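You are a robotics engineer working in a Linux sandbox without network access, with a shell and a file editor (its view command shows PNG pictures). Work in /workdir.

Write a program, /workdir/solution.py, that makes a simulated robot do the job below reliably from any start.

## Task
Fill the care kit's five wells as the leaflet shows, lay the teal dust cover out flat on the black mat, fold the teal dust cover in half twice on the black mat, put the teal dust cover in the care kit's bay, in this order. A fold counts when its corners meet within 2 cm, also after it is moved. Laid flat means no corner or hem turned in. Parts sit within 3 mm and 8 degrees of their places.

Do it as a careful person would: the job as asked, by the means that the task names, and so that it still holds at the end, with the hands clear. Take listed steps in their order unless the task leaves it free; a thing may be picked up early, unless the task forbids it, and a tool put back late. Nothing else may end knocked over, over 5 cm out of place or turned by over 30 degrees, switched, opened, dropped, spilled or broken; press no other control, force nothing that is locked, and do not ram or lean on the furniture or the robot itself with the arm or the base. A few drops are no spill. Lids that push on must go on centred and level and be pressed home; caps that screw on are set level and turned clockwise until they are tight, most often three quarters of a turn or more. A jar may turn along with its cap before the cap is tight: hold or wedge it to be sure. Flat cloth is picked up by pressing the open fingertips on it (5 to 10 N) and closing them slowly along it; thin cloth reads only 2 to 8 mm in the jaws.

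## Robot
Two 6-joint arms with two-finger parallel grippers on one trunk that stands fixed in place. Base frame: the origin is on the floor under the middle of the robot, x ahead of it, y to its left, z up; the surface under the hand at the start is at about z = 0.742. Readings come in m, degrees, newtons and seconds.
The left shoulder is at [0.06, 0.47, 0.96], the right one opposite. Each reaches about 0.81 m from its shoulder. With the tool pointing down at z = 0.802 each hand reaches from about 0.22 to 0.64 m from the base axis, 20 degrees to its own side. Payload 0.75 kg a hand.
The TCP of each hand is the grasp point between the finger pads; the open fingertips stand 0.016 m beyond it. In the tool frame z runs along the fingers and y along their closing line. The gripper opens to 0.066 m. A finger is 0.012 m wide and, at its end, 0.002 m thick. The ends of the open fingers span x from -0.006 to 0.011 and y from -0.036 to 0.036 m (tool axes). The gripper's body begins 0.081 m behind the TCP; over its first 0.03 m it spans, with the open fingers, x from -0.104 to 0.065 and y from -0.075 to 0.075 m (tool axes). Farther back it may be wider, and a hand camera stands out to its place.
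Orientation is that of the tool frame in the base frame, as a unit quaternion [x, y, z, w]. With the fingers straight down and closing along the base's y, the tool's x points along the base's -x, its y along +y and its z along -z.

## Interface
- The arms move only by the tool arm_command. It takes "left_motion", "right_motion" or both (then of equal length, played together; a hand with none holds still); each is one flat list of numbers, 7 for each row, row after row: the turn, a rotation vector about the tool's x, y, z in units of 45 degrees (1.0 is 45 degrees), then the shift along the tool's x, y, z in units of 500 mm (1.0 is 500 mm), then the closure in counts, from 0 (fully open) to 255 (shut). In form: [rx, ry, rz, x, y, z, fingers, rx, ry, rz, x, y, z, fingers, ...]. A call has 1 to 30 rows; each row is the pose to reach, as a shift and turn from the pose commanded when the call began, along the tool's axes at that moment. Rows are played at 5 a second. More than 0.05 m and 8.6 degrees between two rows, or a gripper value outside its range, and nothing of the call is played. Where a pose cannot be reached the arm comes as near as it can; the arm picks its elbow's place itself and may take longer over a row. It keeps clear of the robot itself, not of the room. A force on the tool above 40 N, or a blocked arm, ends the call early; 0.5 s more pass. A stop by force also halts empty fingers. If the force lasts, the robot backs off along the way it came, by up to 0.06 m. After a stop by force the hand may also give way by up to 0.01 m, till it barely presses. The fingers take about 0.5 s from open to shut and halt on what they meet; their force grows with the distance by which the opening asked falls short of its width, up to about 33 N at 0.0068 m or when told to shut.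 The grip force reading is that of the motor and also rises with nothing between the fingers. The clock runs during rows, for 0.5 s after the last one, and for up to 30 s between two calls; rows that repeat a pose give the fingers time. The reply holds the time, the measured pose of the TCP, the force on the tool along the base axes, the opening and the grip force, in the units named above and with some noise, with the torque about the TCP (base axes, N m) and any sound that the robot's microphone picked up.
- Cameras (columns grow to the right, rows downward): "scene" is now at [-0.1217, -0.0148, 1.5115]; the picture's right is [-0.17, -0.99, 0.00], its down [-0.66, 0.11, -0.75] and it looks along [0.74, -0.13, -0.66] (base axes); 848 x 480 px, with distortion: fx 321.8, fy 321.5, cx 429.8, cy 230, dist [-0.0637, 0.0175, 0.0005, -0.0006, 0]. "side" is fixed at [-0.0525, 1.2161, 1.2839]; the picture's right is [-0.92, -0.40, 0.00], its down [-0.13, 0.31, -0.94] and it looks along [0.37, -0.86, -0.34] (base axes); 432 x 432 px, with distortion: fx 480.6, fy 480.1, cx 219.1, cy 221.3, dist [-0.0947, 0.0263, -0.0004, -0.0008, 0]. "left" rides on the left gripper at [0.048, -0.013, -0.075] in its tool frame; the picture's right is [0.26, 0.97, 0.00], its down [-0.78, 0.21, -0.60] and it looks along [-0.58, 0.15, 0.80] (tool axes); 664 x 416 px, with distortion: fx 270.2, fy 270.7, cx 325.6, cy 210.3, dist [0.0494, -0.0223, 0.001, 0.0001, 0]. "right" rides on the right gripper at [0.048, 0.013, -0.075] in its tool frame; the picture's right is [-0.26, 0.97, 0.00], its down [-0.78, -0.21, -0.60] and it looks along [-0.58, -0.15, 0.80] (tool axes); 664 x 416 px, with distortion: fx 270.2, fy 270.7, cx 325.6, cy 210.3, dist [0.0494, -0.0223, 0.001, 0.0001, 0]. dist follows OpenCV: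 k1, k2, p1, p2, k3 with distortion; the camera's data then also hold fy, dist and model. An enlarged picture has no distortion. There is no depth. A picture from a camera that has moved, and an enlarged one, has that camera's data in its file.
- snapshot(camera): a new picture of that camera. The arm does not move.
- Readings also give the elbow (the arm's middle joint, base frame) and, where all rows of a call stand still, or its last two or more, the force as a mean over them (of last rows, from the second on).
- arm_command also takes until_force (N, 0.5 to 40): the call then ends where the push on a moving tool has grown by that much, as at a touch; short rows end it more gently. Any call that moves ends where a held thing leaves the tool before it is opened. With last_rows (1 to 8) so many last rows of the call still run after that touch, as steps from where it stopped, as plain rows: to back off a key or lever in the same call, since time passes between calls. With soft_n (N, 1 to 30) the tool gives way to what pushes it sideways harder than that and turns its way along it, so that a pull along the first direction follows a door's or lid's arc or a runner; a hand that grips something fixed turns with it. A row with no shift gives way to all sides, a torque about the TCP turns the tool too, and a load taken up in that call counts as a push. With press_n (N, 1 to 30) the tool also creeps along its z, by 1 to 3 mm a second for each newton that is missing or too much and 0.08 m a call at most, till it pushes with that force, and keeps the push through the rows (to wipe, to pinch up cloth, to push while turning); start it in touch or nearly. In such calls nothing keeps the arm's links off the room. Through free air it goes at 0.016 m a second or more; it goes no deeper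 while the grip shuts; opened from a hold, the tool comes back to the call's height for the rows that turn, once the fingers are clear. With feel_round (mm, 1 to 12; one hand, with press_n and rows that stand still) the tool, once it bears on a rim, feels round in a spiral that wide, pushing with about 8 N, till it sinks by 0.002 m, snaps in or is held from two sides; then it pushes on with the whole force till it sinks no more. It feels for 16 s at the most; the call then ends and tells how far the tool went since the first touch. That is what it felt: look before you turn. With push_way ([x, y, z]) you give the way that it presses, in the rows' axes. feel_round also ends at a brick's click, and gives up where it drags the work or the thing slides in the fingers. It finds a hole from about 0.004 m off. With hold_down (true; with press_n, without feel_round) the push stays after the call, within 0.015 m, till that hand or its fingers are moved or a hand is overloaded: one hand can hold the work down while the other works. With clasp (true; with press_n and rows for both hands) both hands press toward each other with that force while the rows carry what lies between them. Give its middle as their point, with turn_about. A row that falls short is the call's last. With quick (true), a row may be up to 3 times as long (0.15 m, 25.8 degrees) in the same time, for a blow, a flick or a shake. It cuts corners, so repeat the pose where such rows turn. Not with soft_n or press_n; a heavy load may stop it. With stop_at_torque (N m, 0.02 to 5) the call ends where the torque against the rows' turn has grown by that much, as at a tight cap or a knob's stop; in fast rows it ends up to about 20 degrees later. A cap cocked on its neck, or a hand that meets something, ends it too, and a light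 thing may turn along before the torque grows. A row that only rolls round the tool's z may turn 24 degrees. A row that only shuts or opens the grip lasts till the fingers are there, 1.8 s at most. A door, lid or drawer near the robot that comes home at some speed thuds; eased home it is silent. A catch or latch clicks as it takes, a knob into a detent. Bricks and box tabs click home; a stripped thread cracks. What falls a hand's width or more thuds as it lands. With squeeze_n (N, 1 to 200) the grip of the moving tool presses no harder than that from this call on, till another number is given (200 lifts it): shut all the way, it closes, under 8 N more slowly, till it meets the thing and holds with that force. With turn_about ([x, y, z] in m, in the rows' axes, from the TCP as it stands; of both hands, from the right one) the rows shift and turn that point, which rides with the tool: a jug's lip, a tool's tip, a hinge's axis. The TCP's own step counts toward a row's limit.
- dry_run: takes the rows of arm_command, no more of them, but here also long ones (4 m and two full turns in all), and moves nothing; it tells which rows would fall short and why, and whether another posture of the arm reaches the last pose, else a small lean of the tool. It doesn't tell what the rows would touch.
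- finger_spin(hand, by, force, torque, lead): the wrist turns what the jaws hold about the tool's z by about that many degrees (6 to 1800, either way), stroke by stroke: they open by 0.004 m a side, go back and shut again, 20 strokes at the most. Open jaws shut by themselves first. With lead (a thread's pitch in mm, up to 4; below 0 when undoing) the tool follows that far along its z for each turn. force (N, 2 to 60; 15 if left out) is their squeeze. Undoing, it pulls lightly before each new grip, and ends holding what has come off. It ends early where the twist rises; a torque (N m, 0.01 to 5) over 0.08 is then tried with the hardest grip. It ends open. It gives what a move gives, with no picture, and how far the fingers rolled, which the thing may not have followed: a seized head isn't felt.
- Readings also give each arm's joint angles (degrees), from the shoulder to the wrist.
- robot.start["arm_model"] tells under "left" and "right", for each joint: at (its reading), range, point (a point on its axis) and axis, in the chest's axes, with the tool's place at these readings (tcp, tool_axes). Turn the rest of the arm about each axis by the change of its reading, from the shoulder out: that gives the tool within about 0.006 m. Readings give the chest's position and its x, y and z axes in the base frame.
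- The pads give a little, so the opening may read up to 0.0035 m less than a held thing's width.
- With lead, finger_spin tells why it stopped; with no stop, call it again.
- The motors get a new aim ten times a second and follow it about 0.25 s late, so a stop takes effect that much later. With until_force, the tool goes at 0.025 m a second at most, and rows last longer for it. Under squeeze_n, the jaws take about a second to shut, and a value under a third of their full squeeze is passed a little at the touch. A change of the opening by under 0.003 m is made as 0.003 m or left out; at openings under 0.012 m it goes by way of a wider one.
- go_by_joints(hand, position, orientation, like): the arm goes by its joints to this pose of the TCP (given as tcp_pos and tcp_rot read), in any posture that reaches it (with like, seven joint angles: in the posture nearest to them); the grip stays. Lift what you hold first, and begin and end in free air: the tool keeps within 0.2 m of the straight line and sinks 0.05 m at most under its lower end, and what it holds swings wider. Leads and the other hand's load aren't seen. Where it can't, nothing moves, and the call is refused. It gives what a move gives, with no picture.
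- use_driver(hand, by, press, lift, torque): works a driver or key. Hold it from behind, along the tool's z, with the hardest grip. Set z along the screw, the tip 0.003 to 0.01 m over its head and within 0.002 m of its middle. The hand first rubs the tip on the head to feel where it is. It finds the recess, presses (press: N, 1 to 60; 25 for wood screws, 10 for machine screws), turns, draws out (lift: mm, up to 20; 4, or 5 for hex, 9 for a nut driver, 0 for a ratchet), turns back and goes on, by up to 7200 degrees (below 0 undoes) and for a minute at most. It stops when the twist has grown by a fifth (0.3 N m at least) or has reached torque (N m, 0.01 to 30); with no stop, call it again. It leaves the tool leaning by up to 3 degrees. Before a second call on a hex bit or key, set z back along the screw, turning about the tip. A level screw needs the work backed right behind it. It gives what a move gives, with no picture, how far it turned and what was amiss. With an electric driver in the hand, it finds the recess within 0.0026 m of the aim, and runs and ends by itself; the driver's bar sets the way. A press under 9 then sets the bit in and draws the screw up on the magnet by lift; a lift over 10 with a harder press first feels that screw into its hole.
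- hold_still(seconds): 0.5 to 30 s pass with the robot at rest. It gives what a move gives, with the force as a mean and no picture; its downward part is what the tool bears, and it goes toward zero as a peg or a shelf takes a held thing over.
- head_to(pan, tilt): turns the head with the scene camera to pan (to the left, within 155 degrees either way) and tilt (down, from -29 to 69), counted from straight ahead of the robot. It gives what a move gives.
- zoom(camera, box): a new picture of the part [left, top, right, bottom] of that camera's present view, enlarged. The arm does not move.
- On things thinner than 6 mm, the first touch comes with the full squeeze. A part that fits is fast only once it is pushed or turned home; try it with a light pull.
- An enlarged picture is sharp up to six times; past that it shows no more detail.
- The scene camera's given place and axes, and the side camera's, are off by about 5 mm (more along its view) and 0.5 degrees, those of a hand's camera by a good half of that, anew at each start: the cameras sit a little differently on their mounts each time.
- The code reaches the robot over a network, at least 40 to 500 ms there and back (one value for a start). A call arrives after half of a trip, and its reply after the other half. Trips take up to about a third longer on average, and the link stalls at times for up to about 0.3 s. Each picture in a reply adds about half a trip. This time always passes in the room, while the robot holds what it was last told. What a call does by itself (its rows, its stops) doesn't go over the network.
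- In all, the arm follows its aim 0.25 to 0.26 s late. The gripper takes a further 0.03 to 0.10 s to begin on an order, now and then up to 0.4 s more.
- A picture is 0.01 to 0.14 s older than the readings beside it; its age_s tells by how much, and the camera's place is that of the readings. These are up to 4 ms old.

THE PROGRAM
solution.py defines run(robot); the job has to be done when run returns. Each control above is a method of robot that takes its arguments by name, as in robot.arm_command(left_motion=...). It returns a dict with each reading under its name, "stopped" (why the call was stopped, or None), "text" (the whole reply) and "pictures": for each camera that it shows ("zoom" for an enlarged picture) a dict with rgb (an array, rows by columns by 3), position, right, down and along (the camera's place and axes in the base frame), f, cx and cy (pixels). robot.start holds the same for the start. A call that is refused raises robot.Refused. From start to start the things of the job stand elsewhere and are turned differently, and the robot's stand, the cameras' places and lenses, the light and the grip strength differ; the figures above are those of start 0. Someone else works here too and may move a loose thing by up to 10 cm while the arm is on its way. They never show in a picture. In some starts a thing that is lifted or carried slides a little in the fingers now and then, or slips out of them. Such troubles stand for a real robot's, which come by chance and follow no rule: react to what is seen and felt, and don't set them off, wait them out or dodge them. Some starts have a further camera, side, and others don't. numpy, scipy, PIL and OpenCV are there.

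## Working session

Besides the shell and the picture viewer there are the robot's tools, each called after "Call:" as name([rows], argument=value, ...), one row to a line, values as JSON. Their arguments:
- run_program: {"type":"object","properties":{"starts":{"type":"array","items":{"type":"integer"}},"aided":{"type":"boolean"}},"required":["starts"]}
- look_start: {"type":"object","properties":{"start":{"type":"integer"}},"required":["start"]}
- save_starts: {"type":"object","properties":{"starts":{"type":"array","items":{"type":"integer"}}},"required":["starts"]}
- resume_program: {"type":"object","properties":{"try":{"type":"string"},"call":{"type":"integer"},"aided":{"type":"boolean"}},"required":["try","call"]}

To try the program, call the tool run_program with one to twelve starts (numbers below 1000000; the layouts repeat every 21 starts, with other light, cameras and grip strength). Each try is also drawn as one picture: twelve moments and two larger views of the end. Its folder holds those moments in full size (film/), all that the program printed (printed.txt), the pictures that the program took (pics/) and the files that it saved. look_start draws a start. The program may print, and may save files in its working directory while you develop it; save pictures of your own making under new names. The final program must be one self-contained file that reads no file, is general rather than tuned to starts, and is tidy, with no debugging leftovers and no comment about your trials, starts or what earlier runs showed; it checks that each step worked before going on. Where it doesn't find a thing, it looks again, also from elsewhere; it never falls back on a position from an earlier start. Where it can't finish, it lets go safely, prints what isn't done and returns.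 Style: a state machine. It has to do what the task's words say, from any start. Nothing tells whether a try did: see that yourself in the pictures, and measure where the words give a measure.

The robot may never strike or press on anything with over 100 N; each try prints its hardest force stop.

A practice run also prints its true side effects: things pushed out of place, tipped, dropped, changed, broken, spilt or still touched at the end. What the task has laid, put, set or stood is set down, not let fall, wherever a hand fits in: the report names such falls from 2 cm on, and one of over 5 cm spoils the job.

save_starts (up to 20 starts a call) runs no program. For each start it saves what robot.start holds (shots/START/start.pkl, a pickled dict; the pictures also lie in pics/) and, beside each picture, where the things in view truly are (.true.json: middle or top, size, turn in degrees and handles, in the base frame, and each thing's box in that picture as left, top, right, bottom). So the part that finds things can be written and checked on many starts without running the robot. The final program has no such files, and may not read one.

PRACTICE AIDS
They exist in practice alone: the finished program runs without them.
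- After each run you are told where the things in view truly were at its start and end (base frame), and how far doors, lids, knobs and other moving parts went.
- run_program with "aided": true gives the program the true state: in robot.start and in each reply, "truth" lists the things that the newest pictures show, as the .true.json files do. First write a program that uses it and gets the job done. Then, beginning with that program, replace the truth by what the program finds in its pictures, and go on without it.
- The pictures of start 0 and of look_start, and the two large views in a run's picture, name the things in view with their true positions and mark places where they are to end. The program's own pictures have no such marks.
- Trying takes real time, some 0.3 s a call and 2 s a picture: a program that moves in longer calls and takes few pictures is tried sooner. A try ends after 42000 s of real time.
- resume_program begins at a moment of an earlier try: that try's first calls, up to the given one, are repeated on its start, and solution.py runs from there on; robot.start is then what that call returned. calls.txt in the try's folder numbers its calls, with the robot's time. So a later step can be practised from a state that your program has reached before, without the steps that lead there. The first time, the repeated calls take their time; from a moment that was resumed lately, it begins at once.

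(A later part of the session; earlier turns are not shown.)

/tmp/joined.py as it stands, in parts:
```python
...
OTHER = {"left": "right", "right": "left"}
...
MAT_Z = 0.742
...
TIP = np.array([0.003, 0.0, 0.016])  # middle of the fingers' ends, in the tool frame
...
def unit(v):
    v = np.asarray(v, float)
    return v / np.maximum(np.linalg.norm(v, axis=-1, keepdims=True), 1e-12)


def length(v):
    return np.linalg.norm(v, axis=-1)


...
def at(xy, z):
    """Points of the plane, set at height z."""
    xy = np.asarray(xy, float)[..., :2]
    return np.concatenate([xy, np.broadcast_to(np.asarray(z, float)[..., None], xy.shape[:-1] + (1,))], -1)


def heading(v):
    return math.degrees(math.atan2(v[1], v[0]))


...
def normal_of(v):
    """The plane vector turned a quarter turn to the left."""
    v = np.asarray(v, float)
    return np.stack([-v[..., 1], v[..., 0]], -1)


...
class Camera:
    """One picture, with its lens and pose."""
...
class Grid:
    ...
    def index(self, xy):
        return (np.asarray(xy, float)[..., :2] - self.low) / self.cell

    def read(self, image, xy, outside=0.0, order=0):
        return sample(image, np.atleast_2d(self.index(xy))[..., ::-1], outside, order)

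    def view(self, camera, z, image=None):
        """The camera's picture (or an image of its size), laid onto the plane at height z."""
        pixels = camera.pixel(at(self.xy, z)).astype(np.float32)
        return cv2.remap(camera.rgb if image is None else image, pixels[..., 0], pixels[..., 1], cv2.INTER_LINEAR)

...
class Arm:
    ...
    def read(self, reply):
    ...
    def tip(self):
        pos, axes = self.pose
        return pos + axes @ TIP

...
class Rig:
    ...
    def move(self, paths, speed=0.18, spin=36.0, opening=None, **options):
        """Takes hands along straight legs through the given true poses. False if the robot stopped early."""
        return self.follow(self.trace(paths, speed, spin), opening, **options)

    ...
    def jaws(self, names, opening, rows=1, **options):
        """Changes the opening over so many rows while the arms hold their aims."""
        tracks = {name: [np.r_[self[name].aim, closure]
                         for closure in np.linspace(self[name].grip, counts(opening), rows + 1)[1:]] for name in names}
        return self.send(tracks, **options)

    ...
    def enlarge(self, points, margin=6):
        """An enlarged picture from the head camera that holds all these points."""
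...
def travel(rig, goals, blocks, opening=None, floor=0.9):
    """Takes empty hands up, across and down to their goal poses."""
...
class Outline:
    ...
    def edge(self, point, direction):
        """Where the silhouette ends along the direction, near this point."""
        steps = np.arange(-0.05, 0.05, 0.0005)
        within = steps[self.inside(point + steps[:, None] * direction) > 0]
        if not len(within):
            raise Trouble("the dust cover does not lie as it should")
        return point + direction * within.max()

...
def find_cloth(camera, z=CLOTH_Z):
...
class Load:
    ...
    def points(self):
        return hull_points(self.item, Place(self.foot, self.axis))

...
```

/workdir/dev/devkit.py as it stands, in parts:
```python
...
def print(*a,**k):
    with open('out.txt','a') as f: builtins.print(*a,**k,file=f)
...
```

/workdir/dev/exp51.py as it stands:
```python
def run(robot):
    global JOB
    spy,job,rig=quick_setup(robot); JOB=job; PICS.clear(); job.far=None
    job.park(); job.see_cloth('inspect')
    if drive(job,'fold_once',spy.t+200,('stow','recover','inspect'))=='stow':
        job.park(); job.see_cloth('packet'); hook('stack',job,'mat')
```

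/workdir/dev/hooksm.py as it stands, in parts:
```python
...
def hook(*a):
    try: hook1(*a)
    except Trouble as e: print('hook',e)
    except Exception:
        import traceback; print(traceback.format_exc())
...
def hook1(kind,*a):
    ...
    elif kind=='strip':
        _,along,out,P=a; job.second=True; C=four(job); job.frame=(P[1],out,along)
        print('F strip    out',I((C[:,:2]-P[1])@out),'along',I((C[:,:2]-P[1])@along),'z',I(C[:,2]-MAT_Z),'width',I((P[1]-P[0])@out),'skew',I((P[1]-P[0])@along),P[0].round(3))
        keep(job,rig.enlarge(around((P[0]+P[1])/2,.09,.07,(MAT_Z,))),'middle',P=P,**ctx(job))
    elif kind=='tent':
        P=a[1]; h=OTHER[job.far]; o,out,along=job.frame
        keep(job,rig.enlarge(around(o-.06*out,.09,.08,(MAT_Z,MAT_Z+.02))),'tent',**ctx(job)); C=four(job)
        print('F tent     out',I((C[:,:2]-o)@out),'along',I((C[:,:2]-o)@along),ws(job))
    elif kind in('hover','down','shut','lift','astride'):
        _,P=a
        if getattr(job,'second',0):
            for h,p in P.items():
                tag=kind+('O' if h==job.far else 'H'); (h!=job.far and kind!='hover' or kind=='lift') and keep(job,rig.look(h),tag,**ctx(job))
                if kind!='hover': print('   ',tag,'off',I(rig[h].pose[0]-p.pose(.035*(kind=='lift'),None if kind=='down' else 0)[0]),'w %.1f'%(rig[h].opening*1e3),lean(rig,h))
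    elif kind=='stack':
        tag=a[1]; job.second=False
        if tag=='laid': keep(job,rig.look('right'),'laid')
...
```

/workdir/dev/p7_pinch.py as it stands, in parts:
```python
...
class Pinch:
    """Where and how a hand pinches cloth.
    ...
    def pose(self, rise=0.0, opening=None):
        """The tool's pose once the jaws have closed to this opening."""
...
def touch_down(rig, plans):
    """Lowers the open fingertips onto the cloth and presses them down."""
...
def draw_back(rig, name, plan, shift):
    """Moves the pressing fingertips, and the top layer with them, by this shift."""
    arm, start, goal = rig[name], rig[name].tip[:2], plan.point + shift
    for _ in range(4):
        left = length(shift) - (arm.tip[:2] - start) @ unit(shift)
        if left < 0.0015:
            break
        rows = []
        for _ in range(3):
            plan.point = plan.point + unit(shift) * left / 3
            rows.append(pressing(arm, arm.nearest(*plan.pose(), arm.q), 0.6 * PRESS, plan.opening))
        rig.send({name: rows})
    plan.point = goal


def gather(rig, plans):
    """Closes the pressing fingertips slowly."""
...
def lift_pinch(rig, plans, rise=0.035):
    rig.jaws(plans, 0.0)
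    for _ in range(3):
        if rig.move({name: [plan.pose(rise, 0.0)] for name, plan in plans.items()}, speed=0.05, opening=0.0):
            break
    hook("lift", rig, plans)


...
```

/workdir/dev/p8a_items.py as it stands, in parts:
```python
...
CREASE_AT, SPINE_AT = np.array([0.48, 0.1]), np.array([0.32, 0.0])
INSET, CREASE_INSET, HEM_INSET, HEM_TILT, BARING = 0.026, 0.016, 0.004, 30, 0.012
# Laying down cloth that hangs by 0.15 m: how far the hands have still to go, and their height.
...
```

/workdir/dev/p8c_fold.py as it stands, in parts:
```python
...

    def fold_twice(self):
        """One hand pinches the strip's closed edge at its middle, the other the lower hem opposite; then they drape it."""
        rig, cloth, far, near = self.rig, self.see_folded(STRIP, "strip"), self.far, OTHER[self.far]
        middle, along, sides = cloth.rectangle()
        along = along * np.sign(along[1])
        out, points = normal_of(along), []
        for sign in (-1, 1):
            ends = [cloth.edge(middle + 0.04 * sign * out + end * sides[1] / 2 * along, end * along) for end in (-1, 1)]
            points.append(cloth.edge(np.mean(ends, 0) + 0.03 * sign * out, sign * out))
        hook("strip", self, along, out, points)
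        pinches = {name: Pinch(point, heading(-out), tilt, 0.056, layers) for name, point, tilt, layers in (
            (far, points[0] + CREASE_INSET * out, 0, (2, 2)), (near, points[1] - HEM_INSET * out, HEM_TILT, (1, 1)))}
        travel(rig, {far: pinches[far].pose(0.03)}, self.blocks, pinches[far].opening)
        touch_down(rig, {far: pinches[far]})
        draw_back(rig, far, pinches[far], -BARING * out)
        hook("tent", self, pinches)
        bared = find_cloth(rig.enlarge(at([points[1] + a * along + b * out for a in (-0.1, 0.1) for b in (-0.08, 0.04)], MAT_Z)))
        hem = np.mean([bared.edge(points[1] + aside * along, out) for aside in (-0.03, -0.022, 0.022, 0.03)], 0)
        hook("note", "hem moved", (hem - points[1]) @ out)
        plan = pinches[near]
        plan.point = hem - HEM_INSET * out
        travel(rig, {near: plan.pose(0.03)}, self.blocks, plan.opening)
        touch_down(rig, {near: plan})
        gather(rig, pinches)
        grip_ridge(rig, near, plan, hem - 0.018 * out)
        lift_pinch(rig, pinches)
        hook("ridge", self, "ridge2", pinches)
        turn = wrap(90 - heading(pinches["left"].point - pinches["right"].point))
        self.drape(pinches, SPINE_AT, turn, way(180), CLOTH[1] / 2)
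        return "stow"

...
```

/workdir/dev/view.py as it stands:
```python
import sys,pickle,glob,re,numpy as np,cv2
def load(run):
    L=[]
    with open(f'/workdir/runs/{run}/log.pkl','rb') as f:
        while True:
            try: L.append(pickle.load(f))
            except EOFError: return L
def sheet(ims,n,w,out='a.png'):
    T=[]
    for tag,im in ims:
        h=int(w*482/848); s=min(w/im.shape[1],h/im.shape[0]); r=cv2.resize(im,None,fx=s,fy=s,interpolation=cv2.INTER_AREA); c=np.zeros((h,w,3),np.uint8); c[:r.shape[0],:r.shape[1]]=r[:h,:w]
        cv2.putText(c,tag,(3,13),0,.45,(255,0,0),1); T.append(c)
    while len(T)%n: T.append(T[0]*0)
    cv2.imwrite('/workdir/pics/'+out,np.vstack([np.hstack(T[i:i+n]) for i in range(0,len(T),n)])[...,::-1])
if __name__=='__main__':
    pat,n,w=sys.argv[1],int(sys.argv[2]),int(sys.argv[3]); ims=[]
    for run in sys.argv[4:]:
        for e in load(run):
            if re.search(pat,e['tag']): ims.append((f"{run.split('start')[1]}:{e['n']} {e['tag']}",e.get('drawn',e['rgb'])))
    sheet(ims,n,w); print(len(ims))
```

```bash
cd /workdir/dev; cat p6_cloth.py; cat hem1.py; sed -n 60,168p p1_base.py
```

```text
# ---------------------------------------------------------------- seeing the cloth

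CLOTH = np.array([0.30, 0.44])  # along x and y, once it is laid out
STRIP, PACKET = CLOTH / [2, 1], CLOTH / 2
HEM_SPAN, DIAGONAL_SPAN = 0.422, 0.485  # between two pinches, when the cloth is taut
CLOTH_Z = MAT_Z + 0.0012

Tip = collections.namedtuple("Tip", "point inward angle clutter")


def teal(camera):
    """Mask of the cloth's colour."""
    red, green, blue = cv2.split(cv2.GaussianBlur(camera.rgb.astype(np.float32), (0, 0), 0.8))
    cyan = np.minimum(green, blue)
    return (cyan - red > 0.24 * cyan + 4) & (abs(green - blue) < 0.55 * (np.maximum(green, blue) - red))


def dark_lines(camera, mask):
    """The thin shadows that hems and folds throw on the cloth below them, from 0 to 1."""
    value = cv2.GaussianBlur(np.log(camera.rgb[..., 1:].astype(np.float32).mean(2) + 3), (0, 0), 1.0)
    xx, yy, xy = (cv2.Sobel(value, -1, dx, dy, ksize=3) / 4 for dx, dy in ((2, 0), (0, 2), (1, 1)))
    ridge = (xx + yy) / 2 + np.hypot((xx - yy) / 2, xy)
    within = cv2.erode(mask.astype(np.uint8), np.ones((5, 5), np.uint8)) > 0
    grain = max(float(np.median(ridge[within])), 0.002) if within.any() else 1.0
    return cv2.dilate(np.clip(ridge / (3 * grain) - 1, 0, 1) * within, np.ones((3, 3), np.uint8))


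class Outline:
    """The cloth's silhouette and the lines within it, laid onto the mat's plane."""

    def __init__(self, camera, contour, z):
        self.cut_off = bool(((contour < 2) | (contour > camera.size - 3)).any())
        points = camera.ground(ndimage.gaussian_filter1d(contour, 1.0, axis=0, mode="wrap"), z)[:, :2]
        if cv2.contourArea(points.astype(np.float32), True) < 0:
            points = points[::-1]
        closed = np.vstack([points, points[:1]])
        run = np.r_[0, np.cumsum(length(np.diff(closed, axis=0)))]
        marks = np.arange(0, run[-1], 0.001)
        self.points = np.c_[np.interp(marks, run, closed[:, 0]), np.interp(marks, run, closed[:, 1])]
        self.area = cv2.contourArea(points.astype(np.float32))
        self.grid = Grid(points.min(0) - 0.06, points.max(0) + 0.06, 0.001)
        self.mask = self.grid.fill(points)
        self.centre = self.grid.xy[self.mask].mean(0)
        self.depth = self.grid.cell * (ndimage.distance_transform_edt(self.mask) - ndimage.distance_transform_edt(~self.mask))
        seen = cv2.fillPoly(np.zeros(camera.rgb.shape[:2], np.uint8), [contour.astype(np.int32)], 1)
        self.lines = self.grid.view(camera, z, dark_lines(camera, seen))
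        self.tips = self.find_tips()

    def inside(self, xy):
        """How far inside the silhouette these points lie; below zero outside."""
        return self.grid.read(self.depth, xy, -0.06, 1)

    def find_tips(self):
        """The places where the silhouette comes to a point."""
        def opening_angle(reach):
            ahead, behind = (np.roll(self.points, k, 0) - self.points for k in (-reach, reach))
            angle = np.arctan2((normal_of(ahead) * behind).sum(1), (ahead * behind).sum(1)) % (2 * np.pi)
            return np.degrees(angle), unit(unit(ahead) + unit(behind))

        wide, inward = opening_angle(25)
        angle = 0.6 * wide + 0.4 * opening_angle(8)[0]
        tips = []
        for i in np.flatnonzero((angle == ndimage.minimum_filter1d(angle, 51, mode="wrap")) & (angle < 150)):
            near = self.mask & (length(self.grid.xy - self.points[i]) < 0.035)
            tips.append(Tip(self.points[i], inward[i], angle[i], float(self.lines[near].mean()) if near.any() else 1.0))
        return tips

    def hem_between(self, start, end):
        """The likeliest hem from one point to another: the share of it that shows, and its length."""
        along, offsets = np.linspace(start, end, int(length(end - start) / 0.004)), np.arange(-0.06, 0.0601, 0.002)
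        step = length(along[1] - along[0])
        places = along[:, None] + offsets[:, None] * normal_of(unit(end - start))
        shows = np.maximum(self.grid.read(self.lines, places, 0.0, 1), abs(self.inside(places)) < 0.003)
        moves = np.arange(-2, 3)
        detour = 2 * (np.hypot(1, moves * 0.002 / step) - 1)
        cost, origins = abs(offsets) * 1000, []
        for row in shows[1:]:
            options = np.array([np.roll(np.r_[cost, [1e3] * 2], move)[:-2] for move in moves]) + detour[:, None]
            origins.append(moves[options.argmin(0)])
            cost = options.min(0) + 1 - row
        path = [int(np.argmin(cost + abs(offsets) * 1000))]
        for origin in reversed(origins):
            path.append(path[-1] - origin[path[-1]])
        path = np.array(path[::-1])
        rise = np.diff(ndimage.gaussian_filter1d(offsets[path], 2, mode="nearest"))
        return float(shows[np.arange(len(path)), path].mean()), float(np.hypot(step, rise).sum())

    def long_hems(self):
        """Pairs of tips that look like the ends of a long hem, as (doubt, left tip, right tip), best first."""
        found = []
        for one, two in itertools.combinations([tip for tip in self.tips if tip.angle < 135], 2):
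            if CLOTH[1] - 0.09 < length(one.point - two.point) < CLOTH[1] + 0.025:
                share, span = self.hem_between(one.point, two.point)
                ends = sum(2 * tip.clutter + max(0.0, tip.angle - 100) / 100 for tip in (one, two))
                far_side = (one.point[0] + two.point[0]) / 2 > self.centre[0] + 0.02
                doubt = 4 * (1 - share) + 20 * max(0.0, abs(span - CLOTH[1] + 0.005) - 0.01) + ends + 0.3 * far_side
                found.append((doubt, *sorted((one, two), key=lambda tip: -tip.point[1])))
        return sorted(found, key=lambda hem: hem[0])

    def box(self):
        """Corners of the tightest rectangle: near left, far left, far right, near right."""
        corners = cv2.boxPoints(cv2.minAreaRect(self.points.astype(np.float32))).astype(float)
        return corners[[np.argmax(corners @ way(direction)) for direction in (135, 45, -45, -135)]]

    def rectangle(self):
        """Middle of the tightest rectangle, the direction of its long sides, and its width and length."""
        middle, sides, turn = cv2.minAreaRect(self.points.astype(np.float32))
        return np.array(middle), way(turn if sides[0] > sides[1] else turn + 90), np.sort(sides)

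    def edge(self, point, direction):
        """Where the silhouette ends along the direction, near this point."""
        steps = np.arange(-0.05, 0.05, 0.0005)
        within = steps[self.inside(point + steps[:, None] * direction) > 0]
        if not len(within):
            raise Trouble("the dust cover does not lie as it should")
        return point + direction * within.max()

    def corners(self):
        """The silhouette's outermost points toward the corners of its box."""
        box = self.box()
        outward = unit(box - np.roll(box, 1, 0)) + unit(box - np.roll(box, -1, 0))
        return self.points[np.argmax(self.points @ outward.T, 0)]

    def hem_corners(self):
        """The corners as the hems near them point to them; a curled tip does not mislead here."""
        box = self.box()
        ways = np.stack([unit(box - np.roll(box, turn, 0)) for turn in (1, -1)], 1)
        return np.array([sum(out * (self.edge(corner - 0.055 * other, out) @ out) for out, other in (pair, pair[::-1]))
                         for corner, pair in zip(self.corners(), ways)])

    def outer_corner(self, near, along, out):
        """Where the outermost of the stacked hems meet, near this point; along and out are their outward ways."""
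        end = self.edge(near - 0.04 * out, along) @ along
        flank = self.points[(abs(self.points @ along - end + 0.012) < 0.02) & (abs((self.points - near) @ out) < 0.06)]
        if not len(flank):
            raise Trouble("the dust cover does not lie as it should")
        return along * end + out * (flank @ out).max()

    def tip_at(self, point):
        near = self.grid.xy[self.mask & (length(self.grid.xy - point) < 0.035)]
        return Tip(point, unit(near.mean(0) - point), 360 * len(near) * self.grid.cell ** 2 / (math.pi * 0.035 ** 2), 0.0)

    def bite(self, spot, jaw_way, widest):
        """Middle and opening of jaws that close through the spot: astride the cloth, or else across its nearer edge."""
        steps, direction = np.arange(-0.06, 0.0601, 0.001), way(jaw_way)
        lines = spot + steps[:, None, None] * direction + np.array([[-0.006], [0.0], [0.006]]) * normal_of(direction)
        free = (self.inside(lines) < 0).all(1)
        low, high = max(steps[free & (steps < 0)], default=-0.06), min(steps[free & (steps > 0)], default=0.06)
        if high - low < 0.052:
            return spot + direction * (low + high) / 2, min(high - low + 0.018, 0.064)
        edge, sign = (low, 1) if -low < high else (high, -1)
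        return spot + direction * (edge + sign * (widest / 2 - 0.007)), widest


def find_cloth(camera, z=CLOTH_Z):
    mask = cv2.morphologyEx(teal(camera).astype(np.uint8), cv2.MORPH_OPEN, np.ones((2, 2), np.uint8))
    mask = cv2.morphologyEx(mask, cv2.MORPH_CLOSE, np.ones((3, 3), np.uint8))
    contours = [c[:, 0].astype(float) for c in cv2.findContours(mask, cv2.RETR_EXTERNAL, cv2.CHAIN_APPROX_NONE)[0]
                if len(c) > 20]
    contours = [c for c in contours if (camera.ray(c)[:, 2] < -0.2).all() and camera.ground(c, z)[:, 0].min() < 0.8]
    if not contours:
        return None
    outline = Outline(camera, max(contours, key=lambda c: cv2.contourArea(c.astype(np.float32))), z)
    return outline if outline.area > 0.003 else None
from mock47 import *
import view
def cam_of(e):
    c=Camera.__new__(Camera); c.__dict__.update(e); return c
if __name__=='__main__':
  ims=[]
  for run in sys.argv[1:]:
    L=view.load(run); H=[e for e in L if e['tag']=='downH'][0]; h=OTHER[H['far']]; p,R,w=H['poses'][h]; tip=p+R@TIP; al=unit(R[:2,1]); out=normal_of(al); out=-out*np.sign(out[0])
    for e in L:
        if e['tag'] in('tent','hoverH','downH'):
            c=cam_of(e); a,b=np.meshgrid(np.arange(-.07,.07,.0002),np.arange(-.035,.025,.0002)); P=at(tip[:2]+a[...,None]*al+b[...,None]*out,MAT_Z+.0015)
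            px=c.pixel(P.reshape(-1,3)).reshape(*a.shape,2).astype(np.float32); im=cv2.remap(c.rgb,px[...,0],px[...,1],cv2.INTER_LINEAR); m=cv2.remap(teal(c).astype(np.uint8),px[...,0],px[...,1],cv2.INTER_NEAREST)
            im=np.clip(im*1.4,0,255).astype(np.uint8); cv2.drawContours(im,cv2.findContours(m,cv2.RETR_LIST,cv2.CHAIN_APPROX_NONE)[0],-1,(255,255,0),1)
            for s in(-1,1): x=int(350+s*w/2/.0002); cv2.line(im,(x,175-22),(x,175+22),(255,0,0),2)
            ims.append((run[:3]+e['tag'],im))
  view.sheet(ims,3,620)
def heading(v):
    return math.degrees(math.atan2(v[1], v[0]))


def way(degrees):
    return np.array([math.cos(math.radians(degrees)), math.sin(math.radians(degrees))])


def wrap(degrees, period=360.0):
    return (degrees + period / 2) % period - period / 2


def normal_of(v):
    """The plane vector turned a quarter turn to the left."""
    v = np.asarray(v, float)
    return np.stack([-v[..., 1], v[..., 0]], -1)


def attitude(azimuth, tilt=0.0, bank=0.0):
    """Tool axes: fingers down, swung by tilt toward the azimuth and by bank to its left; jaws close across it."""
    a, t, b = np.radians([azimuth, tilt, bank])
    return rot([0, 0, a]) @ rot([b, 0, 0]) @ rot([0, -t, 0]) @ np.diag([-1.0, 1.0, -1.0])


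class Camera:
    """One picture, with its lens and pose."""

    def __init__(self, picture):
        self.rgb = picture["rgb"]
        self.pos = np.array(picture["position"], float)
        u, _, v = np.linalg.svd(np.array([picture["right"], picture["down"], picture["along"]], float).T)
        self.axes = u @ v
        self.focal = np.array([picture["f"], picture.get("fy", picture["f"])], float)
        self.centre = np.array([picture["cx"], picture["cy"]], float)
        self.lens = np.array(picture.get("dist", np.zeros(5)), float)
        self.size = np.array(self.rgb.shape[1::-1])

    def placed(self, axes, pos):
        other = copy.copy(self)
        other.axes, other.pos = axes, pos
        return other

    def _distort(self, x, y):
        k1, k2, p1, p2, k3 = self.lens
        r2 = np.minimum(x * x + y * y, 3.0)
        gain = 1 + r2 * (k1 + r2 * (k2 + r2 * k3))
        return x * gain + 2 * p1 * x * y + p2 * (r2 + 2 * x * x), y * gain + p1 * (r2 + 2 * y * y) + 2 * p2 * x * y

    def pixel(self, points):
        local = (np.asarray(points, float) - self.pos) @ self.axes
        depth = np.maximum(local[..., 2], 1e-3)
        return np.stack(self._distort(local[..., 0] / depth, local[..., 1] / depth), -1) * self.focal + self.centre

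    def local_ray(self, pixels):
        seen = (np.asarray(pixels, float) - self.centre) / self.focal
        x, y = seen[..., 0], seen[..., 1]
        for _ in range(6):
            dx, dy = self._distort(x, y)
            x, y = x + seen[..., 0] - dx, y + seen[..., 1] - dy
        return unit(np.stack([x, y, np.ones_like(x)], -1))

    def ray(self, pixels):
        return self.local_ray(pixels) @ self.axes.T

    def ground(self, pixels, z):
        ray = self.ray(pixels)
        return self.pos + ray * ((z - self.pos[2]) / ray[..., 2])[..., None]

    def shows(self, points, margin=0.0):
        pixels = self.pixel(points)
        ahead = (np.asarray(points) - self.pos) @ self.axes[:, 2] > 0.02
        return ahead & (pixels >= margin).all(-1) & (pixels <= self.size - 1 - margin).all(-1)

    def light(self):
        """The picture in linear light."""
        return (self.rgb.astype(np.float32) / 255) ** 2.2


def sample(image, pixels, outside=np.nan, order=1):
    return ndimage.map_coordinates(image, [pixels[..., 1], pixels[..., 0]], order=order, cval=outside, output=float)


class Grid:
    """A raster over the table: rows run along x, columns along y."""

    def __init__(self, low, high, cell):
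        self.low, self.cell = np.asarray(low, float), cell
        self.shape = tuple(np.ceil((np.asarray(high) - self.low) / cell).astype(int))
        self.xy = self.place(np.stack(np.indices(self.shape), -1))

    def place(self, index):
        return self.low + np.asarray(index, float) * self.cell

    def index(self, xy):
        return (np.asarray(xy, float)[..., :2] - self.low) / self.cell

    def read(self, image, xy, outside=0.0, order=0):
        return sample(image, np.atleast_2d(self.index(xy))[..., ::-1], outside, order)

    def view(self, camera, z, image=None):
        """The camera's picture (or an image of its size), laid onto the plane at height z."""
        pixels = camera.pixel(at(self.xy, z)).astype(np.float32)
        return cv2.remap(camera.rgb if image is None else image, pixels[..., 0], pixels[..., 1], cv2.INTER_LINEAR)

    def fill(self, polygon):
        mask = np.zeros(self.shape, np.uint8)
        cv2.fillPoly(mask, [np.round(self.index(polygon)[:, ::-1] * 16).astype(np.int32)], 1, shift=4)
        return mask > 0
```

```bash
cd /workdir/dev; sed -n 130,335p p2_arm.py
```

```text
    def posture(self, pos, axes):
        """Joint readings for the pose, or None."""
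        if not 0.2 < self.stretch(pos, axes) < 0.6:
            return None
        return self.solve(pos, axes, self.guess(pos, axes))

    def play(self, q):
        """How far each joint sags beyond its aim, and how far friction lets it trail."""
        pos, _, points, ways = self.chain(q)
        load = self.load(pos, points, ways)
        sag = np.array([0, 0.18 * load[1], 0.1 * load[2], 0, 0, 0])
        trail = np.array([0.16, 0.35 + 0.1 * abs(load[1]), 0.45, 0.22, 0.25, 0.25])
        return np.radians(sag), np.radians(trail)


def tip_pose(tip, axes):
    """The tool pose that puts the fingers' ends at tip."""
    return np.asarray(tip, float) - axes @ TIP, axes


def blend(start, goal, share):
    """The pose part of the way between two poses."""
    return start[0] + (goal[0] - start[0]) * share, start[1] @ rot(rotvec(start[1].T @ goal[1]) * share)


def counts(opening):
    return float(np.clip(255 * (1 - opening / FULL_OPENING), 0, 255))


class Rig:
    """The robot's controls, in true coordinates and with the joints' sag and friction made up for."""

    def __init__(self, robot):
        self.robot = robot
        self.arms = {name: Arm(name, robot.start) for name in HANDS}
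        self.stopped = None
        self.head_turn, self.head_shift = np.eye(3), np.zeros(3)
        self.head = None

    def __getitem__(self, name):
        return self.arms[name]

    def note(self, reply):
        for arm in self.arms.values():
            arm.read(reply)
        self.stopped = reply["stopped"] or ("out of reach" if "out of reach" in reply.get("text", "") else None)
        return reply

    def wait(self, seconds):
        self.note(self.robot.hold_still(seconds=seconds))

    def jump(self, name, q):
        """Goes to a posture by the joints, in free air; after it the arm's aim is known exactly."""
        arm = self[name]
        aim = q - arm.play(q)[0]
        pos, axes = arm.chain(aim)[:2]
        like = np.insert(np.degrees(aim), 2, 0.0)
        self.note(self.robot.go_by_joints(hand=name, position=pos.tolist(), like=like.tolist(),
                                          orientation=Rotation.from_matrix(axes).as_quat().tolist()))
        arm.aim, arm.adrift = aim, False

    def arrive(self, postures):
        """Checks, in free air, that the hands have come to the ends of these tracks, and sets them right if not."""
        for name, track in postures.items():
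            arm, limit = self[name], self[name].play(track[-1])[1] + 0.028
            if (abs(arm.q - track[-1]) > limit).any():
                hook("astray", self, name, track[-1])
                self.jump(name, track[-1])
                if (abs(arm.q - track[-1]) > 1.5 * limit).any():
                    raise Trouble(f"the {name} hand is held up on its way")

    def motion(self, name, rows):
        """Rows of joint aims and a grip, in the form that the robot takes."""
        origin, frame = self[name].chain(self[name].aim)[:2]
        poses = [self[name].chain(row)[:2] for row in rows]
        return np.ravel([np.r_[np.degrees(rotvec(frame.T @ axes)) / 45, (pos - origin) @ frame / 0.5, row[6]]
                         for (pos, axes), row in zip(poses, rows)]).tolist()

    def allows(self, name, postures):
        """True unless the robot would hold the arm back on this track, for the sake of its own body."""
        rows = self.aims(name, postures)
        rows = rows[::-math.ceil(len(rows) / 30)][::-1]
        return "fall short" not in self.robot.dry_run(**{name + "_motion": self.motion(name, rows)})["text"]

    def send(self, tracks, **options):
        """Plays rows of joint aims and a grip, one list for each hand. False if the robot stopped early."""
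        rows = {name: [np.r_[self[name].aim, self[name].grip]] for name in tracks}
        for k in range(len(next(iter(tracks.values())))):
            parts = 1
            for name, track in tracks.items():
                before, after = self[name].chain(rows[name][-1]), self[name].chain(track[k])
                turn = math.degrees(length(rotvec(before[1].T @ after[1])))
                parts = max(parts, math.ceil(length(after[0] - before[0]) / 0.048), math.ceil(turn / 8.3))
            for name, track in tracks.items():
                rows[name] += list(np.linspace(rows[name][-1], track[k], parts + 1)[1:])
        total = len(next(iter(rows.values()))) - 1
        size = math.ceil(total / math.ceil(total / 30))
        for first in range(1, total + 1, size):
            motions = {name + "_motion": self.motion(name, track[first:first + size]) for name, track in rows.items()}
            reply = self.note(self.robot.arm_command(**motions, **options))
            for name, track in rows.items():
                last = track[first:first + size][-1]
                self[name].aim, self[name].grip = last[:6], last[6]
            if self.stopped:
                for arm in (self[name] for name in (HANDS if reply["stopped"] else rows)):
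                    arm.aim, arm.adrift = arm.q - arm.play(arm.q)[0], True
                return False
        return True

    def trace(self, paths, speed, spin, begin=None):
        """Joint readings, row by row, that take each hand along its path of poses; the hands keep in step."""
        postures = {name: [begin[name] if begin else self[name].q] for name in paths}
        now = {name: self[name].true_chain(postures[name][0])[:2] for name in paths}
        legs = len(next(iter(paths.values())))
        spans = []
        for leg in range(legs):
            span = 1e-6
            for name, path in paths.items():
                start, goal = path[leg - 1] if leg else now[name], path[leg]
                span = max(span, length(goal[0] - start[0]) / speed,
                           math.degrees(length(rotvec(start[1].T @ goal[1]))) / spin)
            spans.append(span)
        times = np.r_[0, np.cumsum(spans)]
        for moment in np.linspace(0, times[-1], max(1, math.ceil(times[-1] / 0.2)) + 1)[1:]:
            leg = min(int(np.searchsorted(times, moment)) - 1, legs - 1)
            for name, path in paths.items():
                pose = blend(path[leg - 1] if leg else now[name], path[leg], (moment - times[leg]) / spans[leg])
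                q = self[name].solve(*pose, postures[name][-1])
                if q is None:
                    raise Trouble(f"the {name} hand cannot reach {np.round(pose[0], 3)}")
                postures[name].append(q)
        return postures

    def aims(self, name, postures, opening=None):
        """Rows that lead each joint by as much as it will trail."""
        arm, rows = self[name], []
        grips = np.linspace(arm.grip, arm.grip if opening is None else counts(opening), len(postures))[1:]
        for before, q, closure in zip(postures, postures[1:], grips):
            sag, trail = arm.play(q)
            rows.append(np.r_[q - sag + trail * np.clip((q - before) / 0.0008, -1, 1), closure])
        return rows

    def move(self, paths, speed=0.18, spin=36.0, opening=None, **options):
        """Takes hands along straight legs through the given true poses. False if the robot stopped early."""
        return self.follow(self.trace(paths, speed, spin), opening, **options)

    def follow(self, postures, opening=None, **options):
        openings = opening if isinstance(opening, dict) else dict.fromkeys(postures, opening)
        return self.send({name: self.aims(name, track, openings[name]) for name, track in postures.items()}, **options)

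    def creep(self, name, goal, rows=1):
        """Rows to a near goal that lead each joint by as much as it trails now, if it goes on the same way."""
        arm = self[name]
        q = arm.solve(*goal, arm.q)
        if q is None:
            raise Trouble(f"the {name} hand cannot reach {np.round(goal[0], 3)}")
        sag, trail = arm.play(arm.q)
        error = q - arm.q
        lead = (arm.aim + sag - arm.q) * np.sign(error)
        lead = np.where(lead > 0.5 * trail, np.minimum(lead, 2 * trail), 0.85 * trail) * np.sign(error)
        return [np.r_[np.where(abs(error) > 0.0006, step - arm.play(step)[0] + lead, arm.aim), arm.grip]
                for step in np.linspace(arm.q, q, rows + 1)[1:]]

    def settle(self, goals, within=0.0008, tries=4):
        """Works off what is left between the hands and their goals, in free air."""
        for _ in range(tries):
            tracks = {name: self.creep(name, (pos, axes)) for name, (pos, axes) in goals.items()
                      if length(self[name].pose[0] - pos) > within or length(rotvec(self[name].pose[1].T @ axes)) > 0.012}
            if not tracks or not self.send(tracks):
                return

    def jaws(self, names, opening, rows=1, **options):
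        """Changes the opening over so many rows while the arms hold their aims."""
        tracks = {name: [np.r_[self[name].aim, closure]
                         for closure in np.linspace(self[name].grip, counts(opening), rows + 1)[1:]] for name in names}
        return self.send(tracks, **options)

    def turn_head(self, pan, tilt):
        self.note(self.robot.head_to(pan=pan, tilt=tilt))
        self.wait(0.5)

    def _true_camera(self, name, picture):
        camera = Camera(picture)
        if name == "scene":
            return camera.placed(camera.axes @ self.head_turn, camera.pos + camera.axes @ self.head_shift)
        arm = self[name]
        camera.mount = arm.read_axes.T @ camera.axes, (camera.pos - arm.read_pos) @ arm.read_axes
        camera.q, camera.opening = arm.q, arm.opening
        camera.axes, camera.pos = arm.camera_pose(arm.q, camera.mount)
        return camera

    def look(self, name):
        camera = self._true_camera(name, self.robot.snapshot(camera=name)["pictures"][name])
        if name == "scene":
            self.head = camera
        return camera

    def enlarge(self, points, margin=6):
        """An enlarged picture from the head camera that holds all these points."""
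        pixels = self.head.pixel(points)
        low = np.clip(pixels.min(0) - margin, 0, self.head.size - 21)
        high = np.clip(pixels.max(0) + margin, low + 20, self.head.size - 1)
        reply = self.robot.zoom(camera="scene", box=[int(v) for v in (*low, *high)])
        return self._true_camera("scene", reply["pictures"]["zoom"])
```

```bash
cd /workdir/dev; cp p8c_fold.py old_p8c_MM1.txt; python3 - <<'E'
import re
s=open('p8c_fold.py').read()
a=s.index('        pinches = {name: Pinch(point, heading(-out), tilt, 0.056, layers)'); b=s.index('        lift_pinch(rig, pinches)\n        hook("ridge", self, "ridge2"')
s=s[:a]+'''        crease = Pinch(points[0] + CREASE_INSET * out, heading(-out), 0, 0.056, (2, 2))
        travel(rig, {far: crease.pose(0.03)}, self.blocks, crease.opening)
        touch_down(rig, {far: crease})
        drawn, wanted = 0.0, BARING + 0.006
        while wanted > 0.002 and drawn < 0.03:
            drawn += draw_back(rig, far, crease, -wanted * out)
            hem, bare = self.see_hems(points[1], out)
            wanted = BARING - bare
            hook("note", "hem moved", (hem - points[1]) @ out, "bare", bare, "drawn", drawn)
        plan = Pinch(hem - HEM_INSET * out, heading(-out), HEM_TILT, 0.056, (1, 1))
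        pinches = {far: crease, near: plan}
        hook("tent", self, pinches)
        travel(rig, {near: plan.pose(0.03)}, self.blocks, plan.opening)
        touch_down(rig, {near: plan})
        gather(rig, {near: plan})
        rig.move({near: [plan.pose(0.004, 0.0)]}, 0.03)
        rig.move({near: [plan.pose(0.014, 0.0)]}, 0.02, opening=0.034)
        hook("opened", rig, {near: plan})
        draw_back(rig, far, crease, bare * out)
        rig.move({far: [crease.pose(0.015)]}, 0.04)
        hook("back", rig, {near: plan})
        plan.point = hem - 0.02 * out
        rig.move({near: [plan.pose(0.014, 0.0), plan.pose(0.004, 0.0)]}, 0.03)
        hook("astride", rig, {near: plan})
        rig.jaws([near], 0.0, 6)
        crease.point = points[0] + 0.011 * out + (hem - points[1]) @ out * out
        rig.move({far: [crease.pose(0.015)]}, 0.04)
        touch_down(rig, {far: crease})
        gather(rig, {far: crease})
'''+s[b:]
s=s.replace('''    def fold_twice(self):''','''    def see_hems(self, near, out):
        """Where the strip's lower hem runs at this place, and how much of it the upper hem leaves bare."""
        along = normal_of(out)
        cloth = find_cloth(self.rig.enlarge(at([near + a * along + b * out for a in (-0.1, 0.1) for b in (-0.08, 0.04)], MAT_Z)))
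        hems = np.array([cloth.edge(near + aside * along, out) for aside in np.arange(-0.035, 0.036, 0.005)])
        depths = np.arange(0.003, 0.04, 0.0005)
        lines = ndimage.gaussian_filter1d(cloth.grid.read(cloth.lines, hems - depths[:, None, None] * out, 0.0, 1).mean(1), 2)
        hook("note", "lines", lines.max())
        return hems.mean(0), depths[lines.argmax()] if lines.max() > 0.2 else 0.0

    def fold_twice(self):''')
open('p8c_fold.py','w').write(s)
s=open('p8a_items.py').read()
s=s.replace("0.026, 0.016, 0.004, 30, 0.012","0.026, 0.026, 0.011, 30, 0.016")
open('p8a_items.py','w').write(s)
s=open('p7_pinch.py').read()
s=s.replace('''    plan.point = goal

''','''    plan.point = goal
    return length(shift)

''')
open('p7_pinch.py','w').write(s)
s=open('hooksm.py').read()
s=s.replace("kind in('hover','down','shut','lift','astride')","kind in('hover','down','shut','lift','astride','opened','back')")
open('hooksm.py','w').write(s)
E
cat > t2.py <<'E'
from mock47 import *
import view
def cam_of(e):
    c=Camera.__new__(Camera); c.__dict__.update(e); return c
for run in sys.argv[1:]:
    L=view.load(run); H=[e for e in L if e['tag']=='downH'][0]; h=OTHER[H['far']]; p,R,w=H['poses'][h]; tip=p+R@TIP; al=unit(R[:2,1]); out=normal_of(al); out=-out*np.sign(out[0])
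    c=cam_of([e for e in L if e['tag']=='tent'][0]); cloth=find_cloth(c); near=tip[:2]
    hems = np.array([cloth.edge(near + aside * al, out) for aside in np.arange(-0.035, 0.036, 0.005)])
    depths = np.arange(0.003, 0.04, 0.0005)
    lines = ndimage.gaussian_filter1d(cloth.grid.read(cloth.lines, hems - depths[:, None, None] * out, 0.0, 1).mean(1), 2)
    print(run,depths[lines.argmax()],lines.max(),lines[::4].round(2))
E
python3 t2.py 100_start4 105_start4 106_start4 102_start4; ./mk.sh hooksm.py exp51.py; grep -n "note" devkit.py | head
```

```text
100_start4 0.008 0.646395078807681 [0.07 0.13 0.54 0.55 0.25 0.18 0.21 0.26 0.25 0.18 0.12 0.08 0.06 0.08 0.07 0.09 0.08 0.06 0.13]
105_start4 0.007 0.635681813737423 [0.2  0.42 0.64 0.38 0.3  0.34 0.34 0.36 0.29 0.19 0.11 0.11 0.1  0.1  0.12 0.13 0.12 0.09 0.08]
106_start4 0.007 0.6239924283481735 [0.14 0.38 0.62 0.39 0.26 0.21 0.07 0.03 0.06 0.03 0.06 0.1  0.1  0.07 0.06 0.04 0.06 0.04 0.02]
102_start4 0.0395 0.3354914870972697 [0.07 0.07 0.08 0.09 0.09 0.1  0.09 0.07 0.06 0.06 0.04 0.05 0.04 0.06 0.05 0.06 0.1  0.19 0.32]
built
undefined []
48:    print('resumed from',best[:2]); job=loads(best[2]['blob']); spy=Spy(robot); spy.n=best[2]['n']; job.rig.robot=spy; job.rig.note(dict(st,stopped=None)); job.kw=best[2]['kw']
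145:    elif kind=='note': print('  ',*a)
```

Call:
resume_program(try="086_start4", call=61, aided=true)

```text
start 4: the program ran to its end; ended at 339 s after 80 calls; force stops 0; side effects: kit taps on the floor; picture: runs/107_start4/film.png
truly, at the start (base frame, m): small grease tub middle [0.618, 0.352, 0.764], turned -72.0 degrees; oil dropper bottle middle [0.356, 0.219, 0.789], turned 28.0 degrees; spare tap tube middle [0.398, 0.281, 0.784], turned -112.0 degrees; push grease gun middle [0.501, 0.252, 0.789], turned -107.0 degrees; fuse vial middle [0.628, 0.201, 0.768], turned 5.0 degrees; teal dust cover middle [0.516, -0.122, 0.766], its own corners [[0.553, -0.078, 0.743], [0.619, -0.152, 0.745], [0.474, -0.091, 0.777], [0.375, -0.097, 0.743]], 18% lying open; black mat top [0.48, -0.08, 0.742], turned -90.0 degrees; care kit's bay top [0.515, -0.475, 0.744], turned -90.0 degrees
truly, at the end (base frame, m): small grease tub middle [0.62, 0.398, 0.764], turned -79.0 degrees; oil dropper bottle middle [0.356, 0.434, 0.757], turned -2.0 degrees; spare tap tube middle [0.739, 0.539, 0.011], turned 90.0 degrees; push grease gun middle [0.4, 0.461, 0.754], turned 166.0 degrees; fuse vial middle [0.634, 0.243, 0.748], turned -9.0 degrees; teal dust cover middle [0.4, 0.015, 0.746], its own corners [[0.505, 0.107, 0.746], [0.488, 0.112, 0.743], [0.48, 0.088, 0.743], [0.501, 0.085, 0.743]], 27% lying open; black mat top [0.48, -0.08, 0.742], turned -90.0 degrees; care kit's bay top [0.515, -0.475, 0.744], turned -90.0 degrees; care kit case middle [0.482, -0.475, 0.757], turned -90.0 degrees
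```

```bash
cd /workdir/dev; cat ../runs/107_start4/out.txt | cut -c1-220; python3 view.py 'tent|H$|ridge2|half2|hanging2|packet|stack' 4 470 107_start4
```

```text
resumed from (np.float64(0.0), '/workdir/runs/105_start4/ckpt_66.pkl')
SEE inspect 67 open 0.99 top 0.757 [[0.622, 0.138, 0.753], [0.309, 0.133, 0.743], [0.327, -0.304, 0.745], [0.636, -0.295, 0.743]] sides [0.313 0.437 0.309 0.433] diag [0.531 0.539] area 0.1371
== STATE fold_once 67 t 175
F flat z [1, 11, 3, 1] sides [313, 309, 437, 433]
F ridge    ridge-wise [220, 219, -217, -215] cross [-136, 132, -136, 134] z [1, 9, 4, 1] [2.2, 2.2]
F half     ridge-wise [222, 219, -216, -214] cross [-93, 89, -91, 94] z [1, 2, 1, 1] [2.2, 2.2]
F hanging  ridge-wise [221, 217, -214, -214] cross [-1, 17, -17, -7] z [34, 36, 33, 36] [1.9, 2.2]
F laid     ridge-wise [222, 221, -215, -214] cross [-143, -139, -142, -138] z [3, 2, 9, 2] [2.2, 2.2]
== STATE fold_twice 82 t 217
SEE strip 85 open 0.51 top 0.755 [[0.388, 0.148, 0.744], [0.384, 0.15, 0.745], [0.293, -0.277, 0.751], [0.297, -0.277, 0.745]] sides [0.005 0.437 0.007 0.435] diag [0.436 0.436] area 0.0703
   rect (array([ 0.4183, -0.0858]), array([0.2126, 0.9771]), array([0.1725, 0.4405]))
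F strip    out [-5, -9, -6, -10] along [220, 219, -216, -215] z [3, 2, 9, 3] width 158 skew 0 [ 0.49  -0.102]
    downO off [-1, 0, -1] w 55.1 bank -0.04 tilt 0.04
   lines 0.5607342542052342
   hem moved -0.01066666666666662 bare 0.009500000000000001 drawn 0.022
   lines 0.5660075246856177
   hem moved -0.01729999999999992 bare 0.01 drawn 0.028499999999999998
   lines 0.6152919886057088
   hem moved -0.02400000000000003 bare 0.009500000000000001 drawn 0.034499999999999996
F tent     out [-10, -11, -15, -15] along [204, 210, -195, -202] [55.1, 40.2]
    downH off [-1, 0, 0] w 55.1 bank -0.06 tilt -30.15
   [stopped] 106 stopped in row 3 (left hand): the held thing left the tool; the commanded pose is now the measured one
    shutH off [1, 1, 0] w 3.5 bank 0.26 tilt -30.18
    openedH off [-2, 3, 8] w 33.5 bank 0.58 tilt -29.55
    backH off [-1, 2, 12] w 33.5 bank 0.21 tilt -29.68
    astrideH off [0, 1, 2] w 33.5 bank 0.19 tilt -30.09
    downO off [1, -2, -1] w 55.1 bank -0.02 tilt 0.03
    shutO off [1, 0, -1] w 7.0 bank -0.09 tilt -0.01
    liftO off [0, -1, -5] w 3.0 bank -0.37 tilt 0.18
    liftH off [-1, 2, -7] w 4.6 bank 0.59 tilt -29.45
F ridge2   ridge-wise [48, 44, 25, 16] cross [157, 177, -156, -177] z [2, 3, 5, 7] [3.0, 4.6]
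F half2    ridge-wise [45, 40, 24, 14] cross [126, 145, -122, -142] z [2, 3, 5, 7] [3.0, 4.6]
F hanging2 ridge-wise [32, 32, 13, -1] cross [-7, -5, -16, -15] z [83, 60, 71, 58] [3.0, 4.6]
F laid2    ridge-wise [40, 34, 16, 12] cross [166, 183, 157, 178] z [1, 4, 1, 1] [3.0, 4.6]
== END stow 139 326.6
SEE packet 145 open 0.27 top 0.771 [[0.505, 0.107, 0.746], [0.488, 0.112, 0.743], [0.48, 0.088, 0.743], [0.501, 0.085, 0.743]] sides [0.018 0.025 0.021 0.023] diag [0.032 0.03 ] area 0.0366
   rect (array([0.4098, 0.006 ]), array([0.9888, 0.149 ]), array([0.1749, 0.2378]))
F mat      [[-5, 14, 1], [12, 9, 4], [-14, -10, 1], [7, -13, 1]] GAP 32 plan 31 
14
```

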